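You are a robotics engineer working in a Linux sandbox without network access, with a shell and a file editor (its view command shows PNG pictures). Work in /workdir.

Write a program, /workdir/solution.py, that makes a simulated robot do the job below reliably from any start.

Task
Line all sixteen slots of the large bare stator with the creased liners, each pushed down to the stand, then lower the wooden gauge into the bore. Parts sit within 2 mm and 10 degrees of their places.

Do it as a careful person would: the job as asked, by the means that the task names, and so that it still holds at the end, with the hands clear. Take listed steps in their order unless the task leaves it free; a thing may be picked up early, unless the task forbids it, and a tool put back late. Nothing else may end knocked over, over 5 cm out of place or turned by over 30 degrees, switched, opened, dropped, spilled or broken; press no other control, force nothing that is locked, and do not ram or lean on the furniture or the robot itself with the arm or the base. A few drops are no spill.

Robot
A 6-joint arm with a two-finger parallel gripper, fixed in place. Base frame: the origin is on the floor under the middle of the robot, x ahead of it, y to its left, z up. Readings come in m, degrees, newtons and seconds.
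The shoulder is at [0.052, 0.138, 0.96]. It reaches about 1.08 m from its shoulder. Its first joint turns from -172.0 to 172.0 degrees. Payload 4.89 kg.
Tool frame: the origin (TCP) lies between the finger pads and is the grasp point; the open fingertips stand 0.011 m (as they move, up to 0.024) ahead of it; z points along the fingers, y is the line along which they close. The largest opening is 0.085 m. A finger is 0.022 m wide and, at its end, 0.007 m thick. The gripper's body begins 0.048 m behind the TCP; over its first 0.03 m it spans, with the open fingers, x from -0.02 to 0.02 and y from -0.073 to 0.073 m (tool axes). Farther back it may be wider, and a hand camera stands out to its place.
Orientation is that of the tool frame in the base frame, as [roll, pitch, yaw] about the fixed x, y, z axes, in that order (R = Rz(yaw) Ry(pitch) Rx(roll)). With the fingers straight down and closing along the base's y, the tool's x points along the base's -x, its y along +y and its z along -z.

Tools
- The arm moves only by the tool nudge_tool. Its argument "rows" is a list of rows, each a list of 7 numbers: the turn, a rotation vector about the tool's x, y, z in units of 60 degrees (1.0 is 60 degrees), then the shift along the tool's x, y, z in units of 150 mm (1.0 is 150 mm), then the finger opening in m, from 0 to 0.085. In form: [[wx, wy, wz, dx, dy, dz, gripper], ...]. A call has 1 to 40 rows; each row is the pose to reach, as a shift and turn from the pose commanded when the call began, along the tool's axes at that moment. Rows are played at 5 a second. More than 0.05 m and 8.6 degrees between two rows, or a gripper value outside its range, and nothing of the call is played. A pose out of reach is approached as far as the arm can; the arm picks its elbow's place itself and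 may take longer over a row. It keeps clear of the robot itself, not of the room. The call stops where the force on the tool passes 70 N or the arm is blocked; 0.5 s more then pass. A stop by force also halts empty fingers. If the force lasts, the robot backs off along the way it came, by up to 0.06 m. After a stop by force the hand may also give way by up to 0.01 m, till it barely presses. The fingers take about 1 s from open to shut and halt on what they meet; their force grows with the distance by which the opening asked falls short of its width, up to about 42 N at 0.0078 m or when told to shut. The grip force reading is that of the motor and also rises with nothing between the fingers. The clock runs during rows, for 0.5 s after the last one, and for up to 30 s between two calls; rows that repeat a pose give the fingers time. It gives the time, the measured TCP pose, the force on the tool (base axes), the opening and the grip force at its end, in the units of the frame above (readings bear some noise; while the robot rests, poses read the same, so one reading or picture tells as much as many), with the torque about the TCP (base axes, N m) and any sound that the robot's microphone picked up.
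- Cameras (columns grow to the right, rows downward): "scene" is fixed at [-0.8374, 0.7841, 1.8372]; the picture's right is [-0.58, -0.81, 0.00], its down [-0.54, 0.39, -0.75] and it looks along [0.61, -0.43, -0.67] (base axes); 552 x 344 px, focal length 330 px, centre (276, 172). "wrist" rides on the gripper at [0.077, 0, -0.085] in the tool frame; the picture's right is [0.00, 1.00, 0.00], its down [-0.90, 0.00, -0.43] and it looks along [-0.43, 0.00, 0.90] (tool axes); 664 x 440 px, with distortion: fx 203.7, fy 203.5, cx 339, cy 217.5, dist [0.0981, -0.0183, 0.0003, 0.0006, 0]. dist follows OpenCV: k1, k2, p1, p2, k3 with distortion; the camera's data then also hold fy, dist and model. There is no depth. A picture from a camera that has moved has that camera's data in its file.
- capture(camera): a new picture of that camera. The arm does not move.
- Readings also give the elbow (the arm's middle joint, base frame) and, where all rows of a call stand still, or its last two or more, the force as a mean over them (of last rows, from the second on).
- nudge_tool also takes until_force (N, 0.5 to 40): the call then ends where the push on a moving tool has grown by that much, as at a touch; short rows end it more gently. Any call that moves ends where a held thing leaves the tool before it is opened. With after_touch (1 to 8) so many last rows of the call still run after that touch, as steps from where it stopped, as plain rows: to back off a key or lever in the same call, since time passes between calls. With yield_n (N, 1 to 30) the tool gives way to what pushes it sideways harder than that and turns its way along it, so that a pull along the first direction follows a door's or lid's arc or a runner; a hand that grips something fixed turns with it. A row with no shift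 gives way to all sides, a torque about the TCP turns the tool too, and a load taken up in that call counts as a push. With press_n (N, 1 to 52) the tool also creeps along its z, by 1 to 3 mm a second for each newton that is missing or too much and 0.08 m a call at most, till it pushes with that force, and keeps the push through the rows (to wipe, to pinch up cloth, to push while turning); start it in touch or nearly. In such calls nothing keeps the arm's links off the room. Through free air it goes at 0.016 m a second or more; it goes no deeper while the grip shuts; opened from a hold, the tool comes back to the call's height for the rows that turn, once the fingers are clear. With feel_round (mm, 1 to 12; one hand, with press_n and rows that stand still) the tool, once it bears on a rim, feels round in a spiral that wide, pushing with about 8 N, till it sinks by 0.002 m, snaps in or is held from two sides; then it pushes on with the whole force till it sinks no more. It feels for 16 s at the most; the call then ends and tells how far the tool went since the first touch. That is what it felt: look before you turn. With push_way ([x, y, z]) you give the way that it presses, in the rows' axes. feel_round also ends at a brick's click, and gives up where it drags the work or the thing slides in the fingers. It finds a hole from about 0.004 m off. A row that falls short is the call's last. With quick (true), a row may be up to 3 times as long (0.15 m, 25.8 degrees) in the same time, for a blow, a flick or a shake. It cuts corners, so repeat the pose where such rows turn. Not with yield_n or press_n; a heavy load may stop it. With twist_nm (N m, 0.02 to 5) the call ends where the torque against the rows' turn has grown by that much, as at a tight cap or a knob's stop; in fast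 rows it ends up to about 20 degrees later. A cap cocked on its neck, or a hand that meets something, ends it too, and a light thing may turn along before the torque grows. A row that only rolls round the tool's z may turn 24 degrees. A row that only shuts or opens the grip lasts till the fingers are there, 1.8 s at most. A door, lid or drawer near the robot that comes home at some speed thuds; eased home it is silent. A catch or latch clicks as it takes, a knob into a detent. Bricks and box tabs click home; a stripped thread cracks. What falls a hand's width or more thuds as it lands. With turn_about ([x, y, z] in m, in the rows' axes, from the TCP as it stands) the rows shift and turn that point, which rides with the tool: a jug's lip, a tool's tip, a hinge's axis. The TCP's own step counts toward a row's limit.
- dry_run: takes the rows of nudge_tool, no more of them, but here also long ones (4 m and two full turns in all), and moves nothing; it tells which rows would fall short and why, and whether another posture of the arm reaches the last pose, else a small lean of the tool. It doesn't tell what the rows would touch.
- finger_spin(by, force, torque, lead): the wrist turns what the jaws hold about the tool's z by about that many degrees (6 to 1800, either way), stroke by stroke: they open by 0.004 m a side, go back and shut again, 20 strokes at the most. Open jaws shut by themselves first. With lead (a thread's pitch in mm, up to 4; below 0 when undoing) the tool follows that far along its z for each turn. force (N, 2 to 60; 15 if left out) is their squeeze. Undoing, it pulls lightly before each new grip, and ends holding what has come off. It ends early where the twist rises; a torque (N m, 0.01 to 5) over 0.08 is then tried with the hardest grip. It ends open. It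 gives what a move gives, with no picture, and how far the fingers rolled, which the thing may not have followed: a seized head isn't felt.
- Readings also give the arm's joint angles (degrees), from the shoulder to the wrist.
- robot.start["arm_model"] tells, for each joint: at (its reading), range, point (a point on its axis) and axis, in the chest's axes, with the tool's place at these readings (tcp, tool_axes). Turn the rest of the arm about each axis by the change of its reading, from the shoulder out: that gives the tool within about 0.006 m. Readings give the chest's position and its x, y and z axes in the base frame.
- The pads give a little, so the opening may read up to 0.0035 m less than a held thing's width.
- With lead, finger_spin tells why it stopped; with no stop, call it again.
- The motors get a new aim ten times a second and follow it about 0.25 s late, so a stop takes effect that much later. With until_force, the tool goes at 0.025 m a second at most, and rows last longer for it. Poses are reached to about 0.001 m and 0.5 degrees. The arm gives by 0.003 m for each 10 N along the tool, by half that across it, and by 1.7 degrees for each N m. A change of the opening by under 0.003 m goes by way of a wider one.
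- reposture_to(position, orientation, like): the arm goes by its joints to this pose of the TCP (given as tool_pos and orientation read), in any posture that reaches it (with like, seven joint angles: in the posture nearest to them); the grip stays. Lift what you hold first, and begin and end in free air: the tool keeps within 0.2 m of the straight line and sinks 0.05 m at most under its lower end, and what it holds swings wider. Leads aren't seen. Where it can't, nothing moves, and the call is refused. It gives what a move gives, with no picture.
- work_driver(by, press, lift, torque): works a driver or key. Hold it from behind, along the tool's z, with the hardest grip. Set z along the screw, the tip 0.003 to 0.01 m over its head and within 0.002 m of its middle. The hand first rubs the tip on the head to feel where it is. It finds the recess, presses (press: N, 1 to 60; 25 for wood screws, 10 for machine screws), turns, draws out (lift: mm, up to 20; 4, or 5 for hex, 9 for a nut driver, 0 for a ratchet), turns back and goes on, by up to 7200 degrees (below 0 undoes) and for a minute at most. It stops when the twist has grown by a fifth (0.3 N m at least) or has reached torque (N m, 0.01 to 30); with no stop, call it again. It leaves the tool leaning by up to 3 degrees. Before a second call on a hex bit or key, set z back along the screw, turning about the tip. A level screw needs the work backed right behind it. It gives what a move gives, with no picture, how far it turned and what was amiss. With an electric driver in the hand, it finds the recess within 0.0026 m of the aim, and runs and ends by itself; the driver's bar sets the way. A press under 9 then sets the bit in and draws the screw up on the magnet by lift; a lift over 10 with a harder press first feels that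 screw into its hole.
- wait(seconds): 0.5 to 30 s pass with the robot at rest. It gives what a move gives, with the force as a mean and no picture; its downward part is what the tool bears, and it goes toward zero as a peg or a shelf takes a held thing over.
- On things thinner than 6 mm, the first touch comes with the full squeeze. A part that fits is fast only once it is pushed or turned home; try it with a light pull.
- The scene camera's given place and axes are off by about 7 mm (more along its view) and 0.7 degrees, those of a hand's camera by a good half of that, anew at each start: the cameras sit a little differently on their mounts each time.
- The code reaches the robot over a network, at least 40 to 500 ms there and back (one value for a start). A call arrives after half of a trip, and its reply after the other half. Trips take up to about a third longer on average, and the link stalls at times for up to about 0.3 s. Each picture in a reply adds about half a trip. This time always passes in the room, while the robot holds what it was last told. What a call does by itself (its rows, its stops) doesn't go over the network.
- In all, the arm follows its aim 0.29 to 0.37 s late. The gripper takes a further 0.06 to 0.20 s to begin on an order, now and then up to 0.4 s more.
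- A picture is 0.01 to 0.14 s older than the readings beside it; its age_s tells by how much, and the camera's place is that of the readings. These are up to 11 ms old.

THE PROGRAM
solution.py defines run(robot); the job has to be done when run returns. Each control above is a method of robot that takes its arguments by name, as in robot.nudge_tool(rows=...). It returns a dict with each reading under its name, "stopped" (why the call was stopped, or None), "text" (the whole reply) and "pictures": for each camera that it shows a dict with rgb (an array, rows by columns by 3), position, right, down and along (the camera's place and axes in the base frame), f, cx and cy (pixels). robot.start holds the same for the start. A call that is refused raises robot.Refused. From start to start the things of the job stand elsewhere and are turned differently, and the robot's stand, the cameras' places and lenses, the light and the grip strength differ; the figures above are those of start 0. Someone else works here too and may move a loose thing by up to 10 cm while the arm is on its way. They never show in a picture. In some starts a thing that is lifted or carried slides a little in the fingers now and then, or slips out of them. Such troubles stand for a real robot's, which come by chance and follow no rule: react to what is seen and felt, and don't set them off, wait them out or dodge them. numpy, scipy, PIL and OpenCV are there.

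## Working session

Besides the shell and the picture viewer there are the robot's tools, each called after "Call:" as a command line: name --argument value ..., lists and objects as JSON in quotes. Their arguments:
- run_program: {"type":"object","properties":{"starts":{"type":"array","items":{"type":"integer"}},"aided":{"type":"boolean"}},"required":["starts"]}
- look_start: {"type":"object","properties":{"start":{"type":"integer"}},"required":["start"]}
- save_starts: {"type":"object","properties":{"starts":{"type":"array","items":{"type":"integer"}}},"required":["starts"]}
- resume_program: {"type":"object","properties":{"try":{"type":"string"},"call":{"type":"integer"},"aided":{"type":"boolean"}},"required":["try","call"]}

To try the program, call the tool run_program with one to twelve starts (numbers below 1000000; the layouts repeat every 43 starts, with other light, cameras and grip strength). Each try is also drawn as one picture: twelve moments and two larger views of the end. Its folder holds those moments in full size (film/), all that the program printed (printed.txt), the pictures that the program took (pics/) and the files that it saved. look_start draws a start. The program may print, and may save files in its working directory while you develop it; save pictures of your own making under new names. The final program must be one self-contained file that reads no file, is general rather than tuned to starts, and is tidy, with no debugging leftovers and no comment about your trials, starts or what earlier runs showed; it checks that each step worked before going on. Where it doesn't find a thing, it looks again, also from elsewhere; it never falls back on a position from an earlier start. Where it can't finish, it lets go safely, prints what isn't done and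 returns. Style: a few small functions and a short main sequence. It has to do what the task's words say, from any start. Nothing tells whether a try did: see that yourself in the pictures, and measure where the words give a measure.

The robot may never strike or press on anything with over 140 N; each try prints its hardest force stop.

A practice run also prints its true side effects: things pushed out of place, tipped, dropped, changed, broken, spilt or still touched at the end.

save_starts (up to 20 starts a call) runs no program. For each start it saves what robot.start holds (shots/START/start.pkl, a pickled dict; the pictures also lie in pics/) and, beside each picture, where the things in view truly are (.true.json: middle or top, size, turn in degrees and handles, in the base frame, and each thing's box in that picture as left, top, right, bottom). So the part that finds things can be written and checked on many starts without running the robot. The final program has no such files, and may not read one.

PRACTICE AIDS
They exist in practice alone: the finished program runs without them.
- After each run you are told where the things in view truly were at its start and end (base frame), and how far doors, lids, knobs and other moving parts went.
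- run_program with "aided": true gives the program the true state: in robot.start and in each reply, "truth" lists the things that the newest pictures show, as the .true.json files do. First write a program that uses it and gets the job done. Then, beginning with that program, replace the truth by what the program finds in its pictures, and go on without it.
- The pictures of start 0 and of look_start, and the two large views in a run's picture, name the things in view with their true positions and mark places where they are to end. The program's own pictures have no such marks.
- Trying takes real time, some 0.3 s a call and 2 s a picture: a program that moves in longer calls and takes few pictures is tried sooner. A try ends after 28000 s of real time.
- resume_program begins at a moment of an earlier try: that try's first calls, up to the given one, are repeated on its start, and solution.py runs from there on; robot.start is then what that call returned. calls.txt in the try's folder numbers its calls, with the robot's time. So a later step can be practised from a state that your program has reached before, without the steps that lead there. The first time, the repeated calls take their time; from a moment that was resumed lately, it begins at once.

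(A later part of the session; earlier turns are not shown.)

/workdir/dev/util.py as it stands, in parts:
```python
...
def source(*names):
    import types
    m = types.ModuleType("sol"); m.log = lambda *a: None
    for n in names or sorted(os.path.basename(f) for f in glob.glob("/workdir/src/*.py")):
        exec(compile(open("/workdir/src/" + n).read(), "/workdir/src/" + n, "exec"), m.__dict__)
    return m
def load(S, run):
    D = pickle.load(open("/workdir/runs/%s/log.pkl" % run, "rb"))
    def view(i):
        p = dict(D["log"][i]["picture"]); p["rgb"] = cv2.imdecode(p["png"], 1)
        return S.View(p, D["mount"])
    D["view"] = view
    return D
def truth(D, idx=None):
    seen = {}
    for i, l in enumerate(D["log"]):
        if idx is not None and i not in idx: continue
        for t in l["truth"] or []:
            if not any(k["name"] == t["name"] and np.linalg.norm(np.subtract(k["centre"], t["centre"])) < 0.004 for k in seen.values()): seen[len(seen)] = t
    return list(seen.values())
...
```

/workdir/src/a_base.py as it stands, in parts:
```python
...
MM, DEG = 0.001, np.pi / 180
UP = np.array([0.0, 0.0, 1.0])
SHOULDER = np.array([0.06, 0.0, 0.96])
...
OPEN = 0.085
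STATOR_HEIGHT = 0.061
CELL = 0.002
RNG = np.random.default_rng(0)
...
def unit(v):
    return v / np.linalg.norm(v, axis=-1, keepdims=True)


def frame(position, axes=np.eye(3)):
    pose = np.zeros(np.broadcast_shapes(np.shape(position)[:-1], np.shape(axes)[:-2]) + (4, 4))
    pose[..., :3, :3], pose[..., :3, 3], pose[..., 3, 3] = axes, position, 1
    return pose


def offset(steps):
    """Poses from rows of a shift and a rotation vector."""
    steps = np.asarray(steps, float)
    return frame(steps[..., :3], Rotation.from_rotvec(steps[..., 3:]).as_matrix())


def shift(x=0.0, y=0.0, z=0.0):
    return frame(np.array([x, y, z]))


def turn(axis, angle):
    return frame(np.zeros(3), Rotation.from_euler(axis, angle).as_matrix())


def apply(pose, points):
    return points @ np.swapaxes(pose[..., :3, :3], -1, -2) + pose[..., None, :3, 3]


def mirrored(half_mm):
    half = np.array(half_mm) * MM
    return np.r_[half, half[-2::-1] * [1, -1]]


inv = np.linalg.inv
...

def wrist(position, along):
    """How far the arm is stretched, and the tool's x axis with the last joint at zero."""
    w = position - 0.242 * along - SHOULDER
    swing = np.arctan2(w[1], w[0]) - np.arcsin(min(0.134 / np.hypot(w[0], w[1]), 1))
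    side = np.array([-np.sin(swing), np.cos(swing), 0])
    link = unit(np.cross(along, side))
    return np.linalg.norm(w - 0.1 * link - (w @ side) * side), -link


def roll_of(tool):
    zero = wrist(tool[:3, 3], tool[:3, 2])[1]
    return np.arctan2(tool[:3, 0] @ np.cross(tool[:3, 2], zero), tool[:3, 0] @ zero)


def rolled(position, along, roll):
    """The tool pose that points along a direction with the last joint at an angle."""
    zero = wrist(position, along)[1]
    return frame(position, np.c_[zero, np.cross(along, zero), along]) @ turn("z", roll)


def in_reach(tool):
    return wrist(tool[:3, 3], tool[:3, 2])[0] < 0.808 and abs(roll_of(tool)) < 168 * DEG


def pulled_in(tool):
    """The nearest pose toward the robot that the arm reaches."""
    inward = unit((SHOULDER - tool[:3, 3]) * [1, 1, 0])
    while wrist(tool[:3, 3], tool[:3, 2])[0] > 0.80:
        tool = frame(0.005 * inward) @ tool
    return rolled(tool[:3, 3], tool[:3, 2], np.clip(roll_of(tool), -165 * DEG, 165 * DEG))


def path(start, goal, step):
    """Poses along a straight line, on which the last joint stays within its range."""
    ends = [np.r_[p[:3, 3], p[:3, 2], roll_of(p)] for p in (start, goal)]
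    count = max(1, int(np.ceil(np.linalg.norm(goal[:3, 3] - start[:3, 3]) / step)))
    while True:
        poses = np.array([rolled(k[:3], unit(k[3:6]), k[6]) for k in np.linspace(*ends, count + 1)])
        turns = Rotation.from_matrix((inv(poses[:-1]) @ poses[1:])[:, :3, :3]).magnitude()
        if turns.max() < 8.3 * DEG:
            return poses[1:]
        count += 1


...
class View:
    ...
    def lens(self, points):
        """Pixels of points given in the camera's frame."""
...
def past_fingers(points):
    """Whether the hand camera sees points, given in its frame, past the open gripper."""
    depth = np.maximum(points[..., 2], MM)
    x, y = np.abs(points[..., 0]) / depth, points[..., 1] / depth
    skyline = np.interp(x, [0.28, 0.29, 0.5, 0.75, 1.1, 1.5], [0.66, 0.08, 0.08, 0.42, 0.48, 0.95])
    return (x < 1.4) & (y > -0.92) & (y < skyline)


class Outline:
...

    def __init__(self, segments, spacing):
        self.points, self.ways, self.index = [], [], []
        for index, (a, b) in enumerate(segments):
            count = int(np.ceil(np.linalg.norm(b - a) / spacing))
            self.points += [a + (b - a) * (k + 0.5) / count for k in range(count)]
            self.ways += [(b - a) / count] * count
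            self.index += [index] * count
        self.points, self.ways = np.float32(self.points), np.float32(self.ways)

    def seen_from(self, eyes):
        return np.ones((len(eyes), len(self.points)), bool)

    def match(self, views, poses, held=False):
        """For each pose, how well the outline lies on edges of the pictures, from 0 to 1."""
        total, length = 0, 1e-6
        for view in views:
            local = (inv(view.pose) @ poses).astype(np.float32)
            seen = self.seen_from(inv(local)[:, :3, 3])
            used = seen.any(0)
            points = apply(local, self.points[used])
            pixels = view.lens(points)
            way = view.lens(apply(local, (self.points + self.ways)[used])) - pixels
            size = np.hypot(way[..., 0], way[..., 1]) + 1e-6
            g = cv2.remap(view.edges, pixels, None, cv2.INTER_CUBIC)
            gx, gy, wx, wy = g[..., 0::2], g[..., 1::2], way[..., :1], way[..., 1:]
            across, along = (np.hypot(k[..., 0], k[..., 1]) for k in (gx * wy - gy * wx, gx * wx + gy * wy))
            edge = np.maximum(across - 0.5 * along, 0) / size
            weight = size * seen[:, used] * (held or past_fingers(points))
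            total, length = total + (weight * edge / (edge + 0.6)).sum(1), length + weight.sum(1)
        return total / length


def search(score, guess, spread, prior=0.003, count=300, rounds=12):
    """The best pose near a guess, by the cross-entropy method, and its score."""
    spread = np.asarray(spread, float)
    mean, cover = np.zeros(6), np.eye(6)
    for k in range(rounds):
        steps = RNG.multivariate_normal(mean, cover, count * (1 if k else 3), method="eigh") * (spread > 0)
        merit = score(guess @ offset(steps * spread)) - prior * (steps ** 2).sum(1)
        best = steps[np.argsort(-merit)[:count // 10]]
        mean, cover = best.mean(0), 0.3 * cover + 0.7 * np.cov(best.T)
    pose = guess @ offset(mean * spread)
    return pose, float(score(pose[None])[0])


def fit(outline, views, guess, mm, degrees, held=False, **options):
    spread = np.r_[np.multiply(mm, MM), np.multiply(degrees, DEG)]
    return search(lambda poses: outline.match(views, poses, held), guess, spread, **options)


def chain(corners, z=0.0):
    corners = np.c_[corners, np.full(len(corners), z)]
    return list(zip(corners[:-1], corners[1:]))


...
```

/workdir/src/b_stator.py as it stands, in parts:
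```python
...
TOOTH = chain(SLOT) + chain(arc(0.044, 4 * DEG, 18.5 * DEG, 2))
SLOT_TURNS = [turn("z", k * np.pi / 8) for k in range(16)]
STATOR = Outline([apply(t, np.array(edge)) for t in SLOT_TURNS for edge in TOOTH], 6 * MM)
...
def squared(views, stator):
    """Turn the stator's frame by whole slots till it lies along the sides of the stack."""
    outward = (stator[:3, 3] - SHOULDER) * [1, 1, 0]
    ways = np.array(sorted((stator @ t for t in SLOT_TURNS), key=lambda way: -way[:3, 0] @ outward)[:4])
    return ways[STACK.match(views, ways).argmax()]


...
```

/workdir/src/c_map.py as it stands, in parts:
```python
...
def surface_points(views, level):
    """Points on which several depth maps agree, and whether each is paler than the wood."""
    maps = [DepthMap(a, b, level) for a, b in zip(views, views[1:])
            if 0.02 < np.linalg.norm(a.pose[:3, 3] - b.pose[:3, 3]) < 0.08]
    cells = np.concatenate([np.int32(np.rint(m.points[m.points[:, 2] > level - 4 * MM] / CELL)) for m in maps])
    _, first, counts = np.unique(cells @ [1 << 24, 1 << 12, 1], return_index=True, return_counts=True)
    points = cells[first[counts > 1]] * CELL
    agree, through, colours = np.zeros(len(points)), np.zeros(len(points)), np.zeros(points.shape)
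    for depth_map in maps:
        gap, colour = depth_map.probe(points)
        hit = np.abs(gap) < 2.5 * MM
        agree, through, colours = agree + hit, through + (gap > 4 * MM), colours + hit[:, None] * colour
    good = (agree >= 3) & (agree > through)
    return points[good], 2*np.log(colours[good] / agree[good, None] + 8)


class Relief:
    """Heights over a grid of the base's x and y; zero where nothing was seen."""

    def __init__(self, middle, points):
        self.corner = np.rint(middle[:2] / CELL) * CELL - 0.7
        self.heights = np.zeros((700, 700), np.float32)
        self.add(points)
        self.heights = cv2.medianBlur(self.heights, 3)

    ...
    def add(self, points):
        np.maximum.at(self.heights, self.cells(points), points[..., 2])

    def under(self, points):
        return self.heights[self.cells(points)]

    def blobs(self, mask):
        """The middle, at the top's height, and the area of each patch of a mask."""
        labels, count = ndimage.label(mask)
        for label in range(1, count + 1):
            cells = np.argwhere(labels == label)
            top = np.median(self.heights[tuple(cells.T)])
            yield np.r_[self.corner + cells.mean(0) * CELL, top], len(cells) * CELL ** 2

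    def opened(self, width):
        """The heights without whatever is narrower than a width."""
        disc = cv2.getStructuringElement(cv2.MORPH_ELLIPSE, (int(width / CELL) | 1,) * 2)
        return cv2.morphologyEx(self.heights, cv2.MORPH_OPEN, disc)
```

View /tmp/a.png

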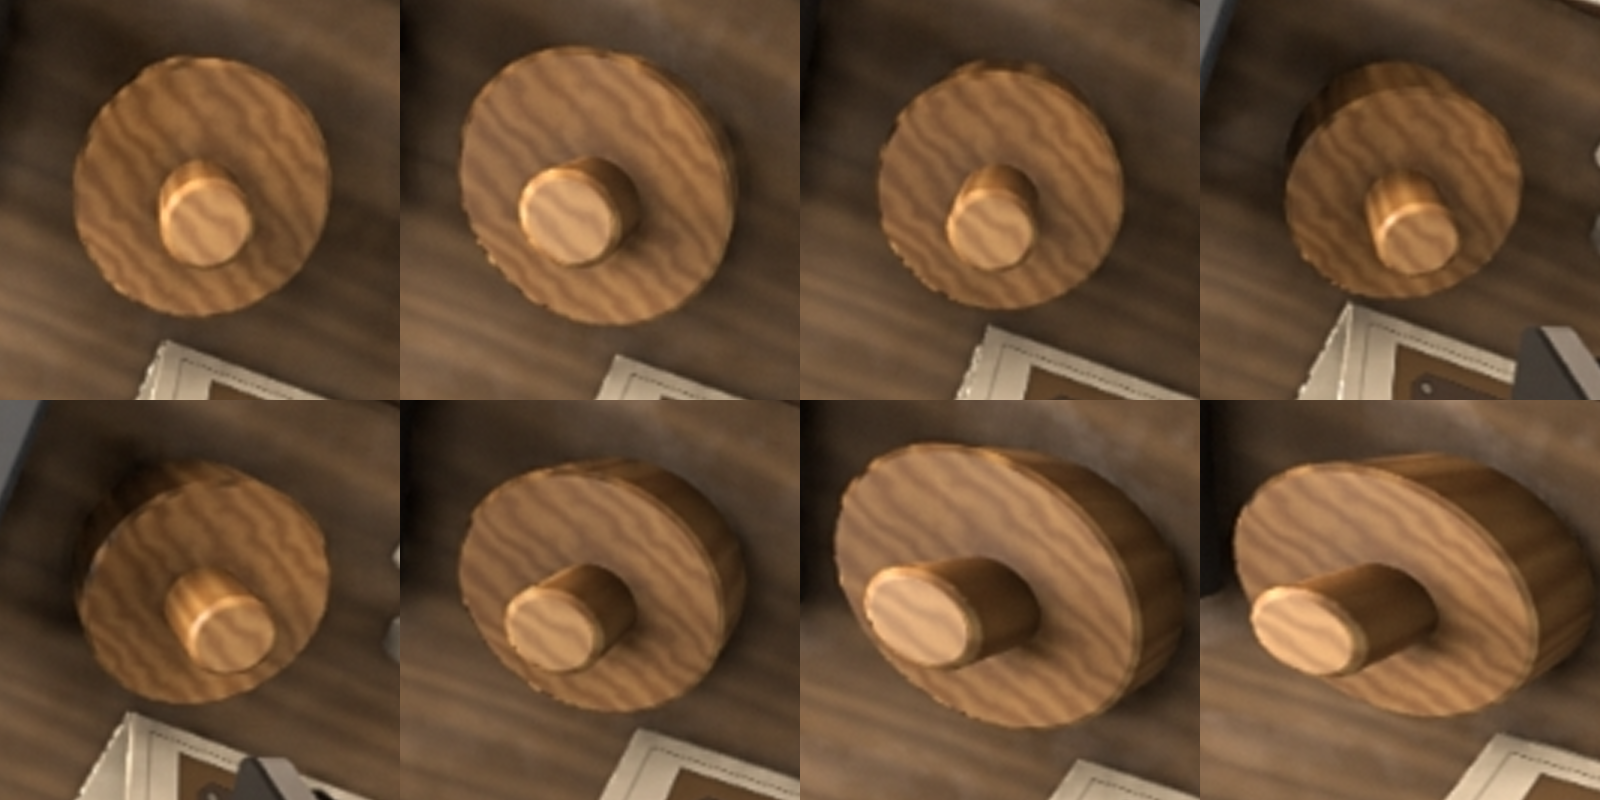

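```bash
cd /workdir; python3 - <<'E'
s=open('src/a_base.py').read()
a=s.index('def wrist('); b=s.index('def pulled_in')
s=s[:a]+'''def wrist(position, along):
    """The arm's two wrist centres, the normal of its plane and how far it is stretched."""
    outer = position - 0.242 * along
    x, y, _ = np.moveaxis(outer - SHOULDER, -1, 0)
    swing = np.arctan2(y, x) - np.arcsin(np.minimum(0.134 / np.hypot(x, y), 1))
    side = np.stack([-np.sin(swing), np.cos(swing), 0 * swing], -1)
    inner = outer - 0.1 * unit(np.cross(along, side))
    return outer, inner, side, np.linalg.norm(inner - 0.134 * side - SHOULDER, axis=-1)


def rolled(position, along, roll):
    """The tool pose that points along a direction with the last joint at an angle."""
    outer, inner, _, _ = wrist(position, along)
    zero = unit(inner - outer)
    return frame(position, np.stack([zero, np.cross(along, zero), along], -1)) @ turn("z", roll)


def roll_of(tools):
    relative = inv(rolled(tools[..., :3, 3], tools[..., :3, 2], 0.0)) @ tools
    return np.arctan2(relative[..., 1, 0], relative[..., 0, 0])


def in_reach(tools):
    _, _, side, stretch = wrist(tools[..., :3, 3], tools[..., :3, 2])
    singular = np.abs((side * tools[..., :3, 2]).sum(-1)) > 0.93
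    return (stretch > 0.25) & (stretch < 0.81) & (np.abs(roll_of(tools)) < 168 * DEG) & ~singular


'''+s[b:]
s=s.replace("while wrist(tool[:3, 3], tool[:3, 2])[0] > 0.80:","while wrist(tool[:3, 3], tool[:3, 2])[3] > 0.80:")
s=s.replace('''        poses = np.array([rolled(k[:3], unit(k[3:6]), k[6]) for k in np.linspace(*ends, count + 1)])
''','''        line = np.linspace(*ends, count + 1)
        poses = rolled(line[:, :3], unit(line[:, 3:6]), line[:, 6])
''')
s=s.replace('''def shift(x=0.0, y=0.0, z=0.0):
    return frame(np.array([x, y, z]))
''','''def shift(x=0.0, y=0.0, z=0.0):
    return frame(np.stack(np.broadcast_arrays(x, y, z), -1))
''')
s=s.replace('''    return frame(np.zeros(3), Rotation.from_euler(axis, angle).as_matrix())
''','''    return offset(np.multiply.outer(angle, np.eye(6)[3 + "xyz".index(axis)]))
''')
a=s.index('    def match(self'); b=s.index('def search(')
s=s[:a]+'''    def match(self, views, poses, held=False):
        """For each pose, how well the outline lies on edges of the pictures, from 0 to 1."""
        total, length = 0, 1e-6
        for view in views:
            local = np.float32(inv(view.pose) @ poses)
            axes, places = local[:, :3, :3], local[:, :3, 3:]
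            seen = self.seen_from(-(axes * places).sum(1))
            used = seen.any(0)
            points, ends = (np.swapaxes(axes @ p[used].T + places, 1, 2) for p in (self.points, self.ends))
            pixels = view.lens(points)
            wx, wy = np.moveaxis(view.lens(ends) - pixels, -1, 0)
            ax, ay, bx, by = cv2.split(cv2.remap(view.edges, pixels, None, cv2.INTER_CUBIC))
            size = np.sqrt(wx * wx + wy * wy) + 1e-6
            across = np.sqrt((ax * wy - ay * wx) ** 2 + (bx * wy - by * wx) ** 2)
            along = np.sqrt((ax * wx + ay * wy) ** 2 + (bx * wx + by * wy) ** 2)
            edge = np.maximum(across - 0.5 * along, 0) / size
            weight = size * (seen[:, used] & (held or past_fingers(points.mean(0))))
            total, length = total + (weight * edge / (edge + 0.6)).sum(1), length + weight.sum(1)
        return total / length


'''+s[b:]
a=s.index('    def __init__(self, segments'); b=s.index('    def seen_from')
s=s[:a]+'''    def __init__(self, segments, spacing):
        points, steps, self.index = [], [], []
        for index, (a, b) in enumerate(segments):
            count = int(np.ceil(np.linalg.norm(b - a) / spacing))
            points += [a + (b - a) * (k + 0.5) / count for k in range(count)]
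            steps += [(b - a) / count] * count
            self.index += [index] * count
        self.points, self.ends = np.float32(points), np.float32(points) + np.float32(steps)

'''+s[b:]
open('src/a_base.py','w').write(s)

s=open('src/b_stator.py').read()
s=s.replace('SLOT_TURNS = [turn("z", k * np.pi / 8) for k in range(16)]','SLOT_TURNS = turn("z", np.arange(16) * np.pi / 8)')
s=s.replace('''    ways = np.array(sorted((stator @ t for t in SLOT_TURNS), key=lambda way: -way[:3, 0] @ outward)[:4])
''','''    ways = stator @ SLOT_TURNS
    ways = ways[np.argsort(ways[:, :3, 0] @ outward)[-4:]]
''')
open('src/b_stator.py','w').write(s)

s=open('src/c_map.py').read()
s=s.replace('''    return points[good], 2*np.log(colours[good] / agree[good, None] + 8)
''','''    points, colours = points[good], 2 * np.log(colours[good] / agree[good, None] + 8)
    red, _, blue = (colours - np.median(colours[(points[:, 2] < level + 4 * MM)
                                                & (colours[:, 0] > colours[:, 1])], 0)).T
    return points, (blue - red > 0.22) & (blue > 0.4)
''')
open('src/c_map.py','w').write(s)
E
cat > src/d_liner.py <<'E'
# ---------------------------------------------------------------- liners

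SECTION = mirrored([(-9.9, 2.0), (-8.05, 4.98), (2.95, 6.95), (6.42, 6.02), (8.97, 3.48), (9.9, 0)])
NORMALS = unit((np.roll(SECTION, -1, 0) - SECTION)[:, ::-1] * [-1, 1])
HALF_LENGTH = 0.025
SEATED = SLOT_TURNS @ shift(0.0565, 0, HALF_LENGTH - STACK_HEIGHT)


class LinerOutline(Outline):
    """Both rims, outside and inside, and the creases and lips that run between them."""

    def __init__(self):
        inner = SECTION - 0.7 * MM * unit(NORMALS + np.roll(NORMALS, 1, 0))
        rims = [chain(corners, end * HALF_LENGTH) for end in (1, -1) for corners in (SECTION, inner)]
        creases = [(np.r_[corner, -0.023], np.r_[corner, 0.023]) for corner in SECTION]
        super().__init__(sum(rims, []) + creases, 4 * MM)

    def seen_from(self, eyes):
        facing = eyes[:, :2] @ NORMALS.T > (SECTION * NORMALS).sum(1)
        walls, before = facing[:, :-1], np.roll(facing, 1, 1)
        rims = [seen for end in (1, -1) for into in [eyes[:, 2:] * end > HALF_LENGTH]
                for seen in (walls != into, walls & into)]
        creases = facing != before
        creases[:, [0, -1]] |= facing[:, -1:]
        return np.hstack(rims + [creases])[:, self.index]


LINER = LinerOutline()
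LINER_BODY = np.array([[*(scale * corner), z] for scale in (0.25, 0.5, 0.75, 0.95)
                       for corner in np.linspace(SECTION, np.roll(SECTION, 1, 0), 6).reshape(-1, 2)
                       for z in np.linspace(-HALF_LENGTH, HALF_LENGTH, 26)])


def distance_to(liner, points):
    """Roughly how far points lie outside of a liner."""
    x, y, z = np.abs(apply(inv(liner), points)).T
    return np.maximum(np.hypot(np.maximum(x - 3 * MM, 0), y) - 7 * MM, z - HALF_LENGTH)


def is_upright(liner):
    return abs(liner[2, 2]) > np.cos(8 * DEG)


def nearest_views(views, point, count=6):
    clear = [view for view in views if past_fingers(apply(inv(view.pose), point[None]))[0]]
    return sorted(clear, key=lambda view: np.linalg.norm(view.pose[:3, 3] - point))[:count]


def fit_liner(views, guess, mm, tilt):
    """Fit a liner near a guess, whichever way its slit faces."""
    tries = [fit(LINER, views, guess @ turn("z", angle), mm, [tilt, tilt, 20], count=80, rounds=5)
             for angle in np.arange(6) * np.pi / 3]
    tries = sorted(tries, key=lambda found: -found[1])[:3]
    if tries[0][1] < 0.3:
        return tries[0]
    return max((fit(LINER, views, pose, np.divide(mm, 2), [tilt / 2, tilt / 2, 8], count=120, rounds=8)
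                for pose, _ in tries), key=lambda found: found[1])


def standing_liners(views, relief, stator):
    """Liners that stand show as narrow peaks of the relief."""
    level = stator[2, 3] - STATOR_HEIGHT
    peaks = (relief.heights - relief.opened(0.03) > 0.012) & (relief.heights > level + 0.04)
    for top, area in relief.blobs(peaks):
        x, y, z = apply(inv(stator), top[None])[0]
        on_stator, near = max(abs(x), abs(y)) < 0.078 and z < 0.015, nearest_views(views, top)
        if 60 * MM ** 2 < area < 600 * MM ** 2 and x < BACK and near and not on_stator:
            yield fit_liner(near, frame(top - HALF_LENGTH * UP), [2, 2, 2], 0)


def lying_liners(views, points):
    """Liners that lie or lean show as strips of pale points."""
    while len(points):
        tree = cKDTree(points)
        crowd = tree.query_ball_point(points, 0.01, return_length=True)
        seed = points[crowd.argmax()]
        near, seen_in = points[tree.query_ball_point(seed, 0.05)], nearest_views(views, seed)
        if crowd.max() < 25 or not seen_in:
            return

        def filled(poses):
            x, y, z = np.moveaxis(apply(inv(poses), near[::2]), -1, 0)
            return np.exp(-((x * x + y * y) / 0.007 ** 2) ** 2 - (z / HALF_LENGTH) ** 8).sum(1) / 150

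        starts = frame(seed) @ turn("z", np.arange(4) * np.pi / 4) @ turn("y", np.pi / 2)
        strip = max((search(filled, start, [0.003, 0.005, 0.012, 0.4, 0.4, 0], count=100, rounds=8)
                     for start in starts), key=lambda found: found[1])[0]
        pose, score = fit_liner(seen_in, shift(z=-3 * MM) @ strip, [2, 2, 3], 5)
        yield pose, score
        points = points[(distance_to(pose, points) > 3 * MM) & (np.linalg.norm(points - seed, axis=1) > 0.01)]


def find_liners(views, points, pale, stator, seated):
    """The loose liners, of which there are as many as slots without one."""
    level, wanted = stator[2, 3] - STATOR_HEIGHT, 16 - len(seated)
    found = list(standing_liners(views, Relief(stator[:3, 3], points), stator))
    log("standing", [s for _, s in found])
    found = [pose for pose, score in found if score > 0.48]
    points = points[pale & (points[:, 2] > level + 5 * MM) & (apply(inv(stator), points)[:, 0] < BACK)]
    for liner in found + list(seated):
        points = points[distance_to(liner, points) > 3 * MM]
    whites = Relief(stator[:3, 3], points)
    whites.heights = cv2.dilate(whites.opened(0.03), disc(0.03))
    strips = lying_liners(views, points[points[:, 2] > whites.under(points) + 4 * MM])
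    for _, (pose, score) in zip(range(wanted + 10 if len(found) < wanted else 0), strips):
        log("strip", pose, score)
        if score > 0.48 and all(distance_to(other, pose[None, :3, 3]) > 0 for other in found + list(seated)):
            found.append(pose)
        if len(found) >= wanted:
            break
    return found


E
python3 - <<'E'
s=open('/workdir/src/a_base.py').read()
s=s.replace("STATOR_HEIGHT = 0.061\n","STATOR_HEIGHT, STACK_HEIGHT = 0.061, 0.041\nBACK = 0.145\n")
open('/workdir/src/a_base.py','w').write(s)
s=open('/workdir/src/c_map.py').read()
s=s.replace('''        disc = cv2.getStructuringElement(cv2.MORPH_ELLIPSE, (int(width / CELL) | 1,) * 2)
        return cv2.morphologyEx(self.heights, cv2.MORPH_OPEN, disc)
''','''        return cv2.morphologyEx(self.heights, cv2.MORPH_OPEN, disc(width))
''').replace('class Relief:','''def disc(width):
    return cv2.getStructuringElement(cv2.MORPH_ELLIPSE, (round(width / CELL) | 1,) * 2)


class Relief:''')
s=s.replace("points[..., 2])\n\n    def under","np.float32(points[..., 2]))\n\n    def under")
open('/workdir/src/c_map.py','w').write(s)
E
cat > dev/det2.py <<'E'
import sys; sys.path.insert(0,'/workdir/dev')
from util import *
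S=source()
def errs(T,L):
    t=min(L,key=lambda t:np.linalg.norm(T[:3,3]-t['centre'])); d=(T[:3,3]-t['centre'])*1000
    return t,d,np.degrees(np.arccos(min(1,abs(T[2,2]))))
for r in sys.argv[1:]:
    D=load(S,r); V=[D['view'](i) for i,l in enumerate(D['log']) if l['tag']=='survey']; st=S.squared([D['view'](i) for i in range(1,11)],D['stator'])
    L=[t for t in truth(D) if 'slot liner' in t['name']]; level=st[2,3]-0.061
    t0=time.time(); P,c=pickle.load(open('/tmp/pts_%s.pkl'%r,'rb')); c=c-np.median(c[(P[:,2]<level+0.004)&(c[:,0]>c[:,1])],0); pale=(c[:,2]-c[:,0]>0.22)&(c[:,2]>0.4)
    def log(*a):
        if a[0]=='strip':
            t,d,tilt=errs(a[1],L); print('   strip %.2f'%a[2],S.apply(np.linalg.inv(st),a[1][None,:3,3])[0], 'err',d.round(1),'tilt %.0f vs %d'%(tilt,t['tilt']))
    S.log=log
    F=S.find_liners(V,P,pale,st,[])
    print(r,len(F),'%.0fs'%(time.time()-t0),'missed',[(S.apply(np.linalg.inv(st),np.array([t['centre']]))[0].round(2).tolist(),t['tilt']) for t in L if min(np.linalg.norm(T[:3,3]-t['centre']) for T in F)>0.004],flush=True)
E
(python3 dev/det2.py 013_start0 013_start11 013_start18 013_start2 013_start28 013_start12 > /tmp/o1 2>&1 & python3 dev/det2.py 013_start21 013_start26 013_start35 013_start41 013_start5 013_start1 > /tmp/o2 2>&1; wait); cat /tmp/o1 /tmp/o2
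```

```text
   strip 0.82 [-0.06  0.26 -0.05] err [0.6 0.1 1.9] tilt 90 vs 90
   strip 0.80 [-0.08 -0.11 -0.04] err [-0.2  0.1 -0.1] tilt 58 vs 59
   strip 0.44 [-0.07 -0.44 -0.02] err [168.  -87.3  11.5] tilt 88 vs 0
   strip 0.40 [-0.07 -0.46 -0.02] err [ 176.4 -105.7   11.6] tilt 87 vs 0
   strip 0.52 [-0.11  0.58 -0.05] err [-261.6  188.     2.8] tilt 89 vs 90
013_start0 16 13s missed [([0.11, -0.27, -0.04], 0)]
   strip 0.66 [ 0.02  0.13 -0.06] err [-0.4  0.8  0.4] tilt 89 vs 90
   strip 0.76 [ 0.09  0.16 -0.05] err [-0.8 -0.5  1. ] tilt 90 vs 90
   strip 0.34 [-0.09  0.23 -0.04] err [ -0.8  -3.  -22.2] tilt 86 vs 0
   strip 0.28 [-0.07 -0.06 -0.  ] err [30.5 65.1 34.3] tilt 78 vs 0
   strip 0.27 [-0.07  0.06  0.  ] err [40.6 55.5 37.5] tilt 80 vs 0
   strip 0.17 [ 0.07 -0.06  0.  ] err [-5.6 83.4 36.7] tilt 77 vs 0
   strip 0.33 [ 0.    0.37 -0.05] err [-38.2 162.  -31.7] tilt 83 vs 0
   strip 0.44 [ 0.15 -0.06 -0.06] err [ 50.8 139.  -19.2] tilt 88 vs 0
   strip 0.12 [ 0.03  0.37 -0.06] err [-15.2 183.5 -36.3] tilt 89 vs 0
013_start11 15 9s missed [([-0.09, 0.23, -0.02], 0)]
   strip 0.79 [ 0.02 -0.22 -0.05] err [ 0.1 -0.1  1.3] tilt 89 vs 90
   strip 0.79 [-0.22  0.21 -0.06] err [ 0.5  0.3 -0.2] tilt 89 vs 90
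   strip 0.78 [-0.23  0.24 -0.06] err [-0.3 -0.9  0.1] tilt 89 vs 90
   strip 0.61 [-0.15  0.58 -0.05] err [-258.6  192.8  -15.3] tilt 89 vs 0
   strip 0.54 [-0.12  0.58 -0.05] err [-232.3  218.3  -13.6] tilt 86 vs 0
013_start18 16 15s missed [([0.08, 0.14, -0.04], 0), ([0.11, -0.28, -0.04], 0)]
   strip 0.74 [-0.01  0.11 -0.05] err [ 0.  -0.2  1.8] tilt 88 vs 90
   strip 0.51 [-0.12  0.58 -0.05] err [-336.5  158.3  -16.6] tilt 86 vs 0
   strip 0.72 [-0.2  -0.11 -0.05] err [ 0.3 -0.5 -0.3] tilt 88 vs 90
   strip 0.36 [-0.07 -0.46 -0.03] err [  95.7 -150.5   11. ] tilt 87 vs 0
   strip 0.42 [-0.07 -0.44 -0.02] err [  84.4 -129.7   13.5] tilt 85 vs 0
   strip 0.61 [-0.15  0.58 -0.05] err [-363.3  132.8  -15.8] tilt 87 vs 0
013_start2 16 14s missed [([0.09, 0.18, -0.04], 0), ([0.03, -0.23, -0.05], 90)]
   strip 0.78 [ 0.02 -0.17 -0.03] err [0.5 0.5 0.6] tilt 36 vs 37
   strip 0.54 [-0.11  0.58 -0.05] err [-246.   207.7  -14.6] tilt 89 vs 0
013_start28 16 12s missed [([0.12, 0.09, -0.04], 0), ([0.08, 0.13, -0.04], 0)]
   strip 0.76 [-0.12 -0.26 -0.05] err [ 1.  -0.7  0.4] tilt 89 vs 90
   strip 0.76 [-0.1  -0.1  -0.05] err [ 0.1 -0.6  0.2] tilt 90 vs 90
   strip 0.40 [-0.08 -0.46 -0.03] err [ 132.1 -105.     8.7] tilt 87 vs 0
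   strip 0.43 [-0.07 -0.44 -0.03] err [122.9 -85.9  10.7] tilt 84 vs 0
   strip 0.21 [-0.05 -0.07 -0.  ] err [11.9 60.3 53.1] tilt 87 vs 90
   strip 0.25 [-0.05  0.05 -0.  ] err [40.7 73.  35. ] tilt 86 vs 0
   strip 0.19 [ 0.09 -0.34  0.01] err [172.3  41.4  49.2] tilt 87 vs 0
   strip 0.50 [-0.11  0.58 -0.05] err [-260.5  214.2  -14.5] tilt 88 vs 0
013_start12 16 15s missed [([0.1, 0.13, -0.04], 0)]
   strip 0.71 [-0.04  0.27 -0.05] err [ 0.6 -0.   3. ] tilt 89 vs 90
   strip 0.74 [-0.19  0.24 -0.05] err [ 0.8 -0.8  1.5] tilt 89 vs 90
   strip 0.70 [ 0.02  0.12 -0.04] err [-0.3  0.2  1. ] tilt 68 vs 65
   strip 0.58 [-0.16  0.58 -0.05] err [-198.4  253.4  -14.6] tilt 89 vs 0
013_start21 16 13s missed [([0.12, 0.08, -0.04], 0)]
   strip 0.72 [-0.21 -0.09 -0.05] err [ 0.1 -0.7  1.6] tilt 89 vs 90
   strip 0.69 [-0.16  0.   -0.05] err [-0.3 -0.7  1.6] tilt 88 vs 90
   strip 0.75 [-0.16  0.1  -0.05] err [ 0.4 -1.   1.3] tilt 89 vs 90
   strip 0.73 [-0.2   0.07 -0.05] err [ 0.5 -0.9  0.5] tilt 90 vs 90
013_start26 16 10s missed []
   strip 0.78 [-0.04 -0.12 -0.05] err [ 0.2 -0.   1.6] tilt 89 vs 90
   strip 0.66 [-0.1   0.26 -0.06] err [ 0.3 -0.5 -0.4] tilt 90 vs 90
   strip 0.43 [-0.15 -0.36 -0.03] err [ 16.  -78.    9.9] tilt 89 vs 0
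   strip 0.42 [-0.07 -0.43 -0.02] err [130.2 -71.2  12.7] tilt 87 vs 0
   strip 0.36 [-0.07 -0.46 -0.02] err [145.5 -88.9  12.6] tilt 79 vs 0
   strip 0.26 [-0.06  0.06 -0.  ] err [39.2 50.6 34.1] tilt 87 vs 0
   strip 0.20 [-0.07 -0.06 -0.  ] err [42.1 40.8 33.7] tilt 79 vs 0
   strip 0.25 [-0.02  0.25 -0.05] err [  1.3  -0.9 -18.3] tilt 89 vs 0
   strip 0.39 [-0.03  0.26 -0.03] err [-7.9 -3.7  7.1] tilt 55 vs 0
   strip 0.18 [ 0.06 -0.07 -0.  ] err [-46.6  30.7  36.1] tilt 79 vs 0
   strip 0.65 [-0.11  0.26 -0.05] err [ 0.3 -1.2  1.5] tilt 89 vs 90
   strip 0.17 [-0.04 -0.2  -0.05] err [-22.9 -13.6 -32.2] tilt 80 vs 0
   strip 0.34 [-0.07 -0.47 -0.03] err [151.4 -93.9   6.4] tilt 87 vs 0
   strip 0.35 [-0.09 -0.45 -0.06] err [127.2 -96.3 -21.8] tilt 87 vs 0
013_start35 15 18s missed [([-0.02, 0.26, -0.04], 0)]
   strip 0.54 [-0.13  0.58 -0.05] err [-229.6  222.5  -12.8] tilt 86 vs 0
   strip 0.36 [-0.04 -0.07 -0.  ] err [52.5 47.2 34.8] tilt 89 vs 0
   strip 0.80 [-0.22 -0.14 -0.05] err [-0.4 -0.   0.7] tilt 90 vs 90
013_start41 16 14s missed [([0.09, 0.16, -0.04], 0)]
   strip 0.75 [-0.02 -0.1  -0.04] err [-0.2  0.   1.6] tilt 52 vs 52
   strip 0.58 [ 0.14  0.45 -0.05] err [-75.9 200.6 -14.2] tilt 82 vs 0
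   strip 0.58 [-0.08  0.58 -0.05] err [-322.   139.5  -16.2] tilt 87 vs 0
013_start5 16 11s missed [([-0.24, 0.24, -0.04], 0), ([0.02, -0.27, -0.04], 0)]
   strip 0.78 [ 0.02 -0.16 -0.05] err [ 0.1 -1.2  1.1] tilt 88 vs 90
013_start1 16 13s missed [([0.1, -0.28, -0.04], 0)]
```

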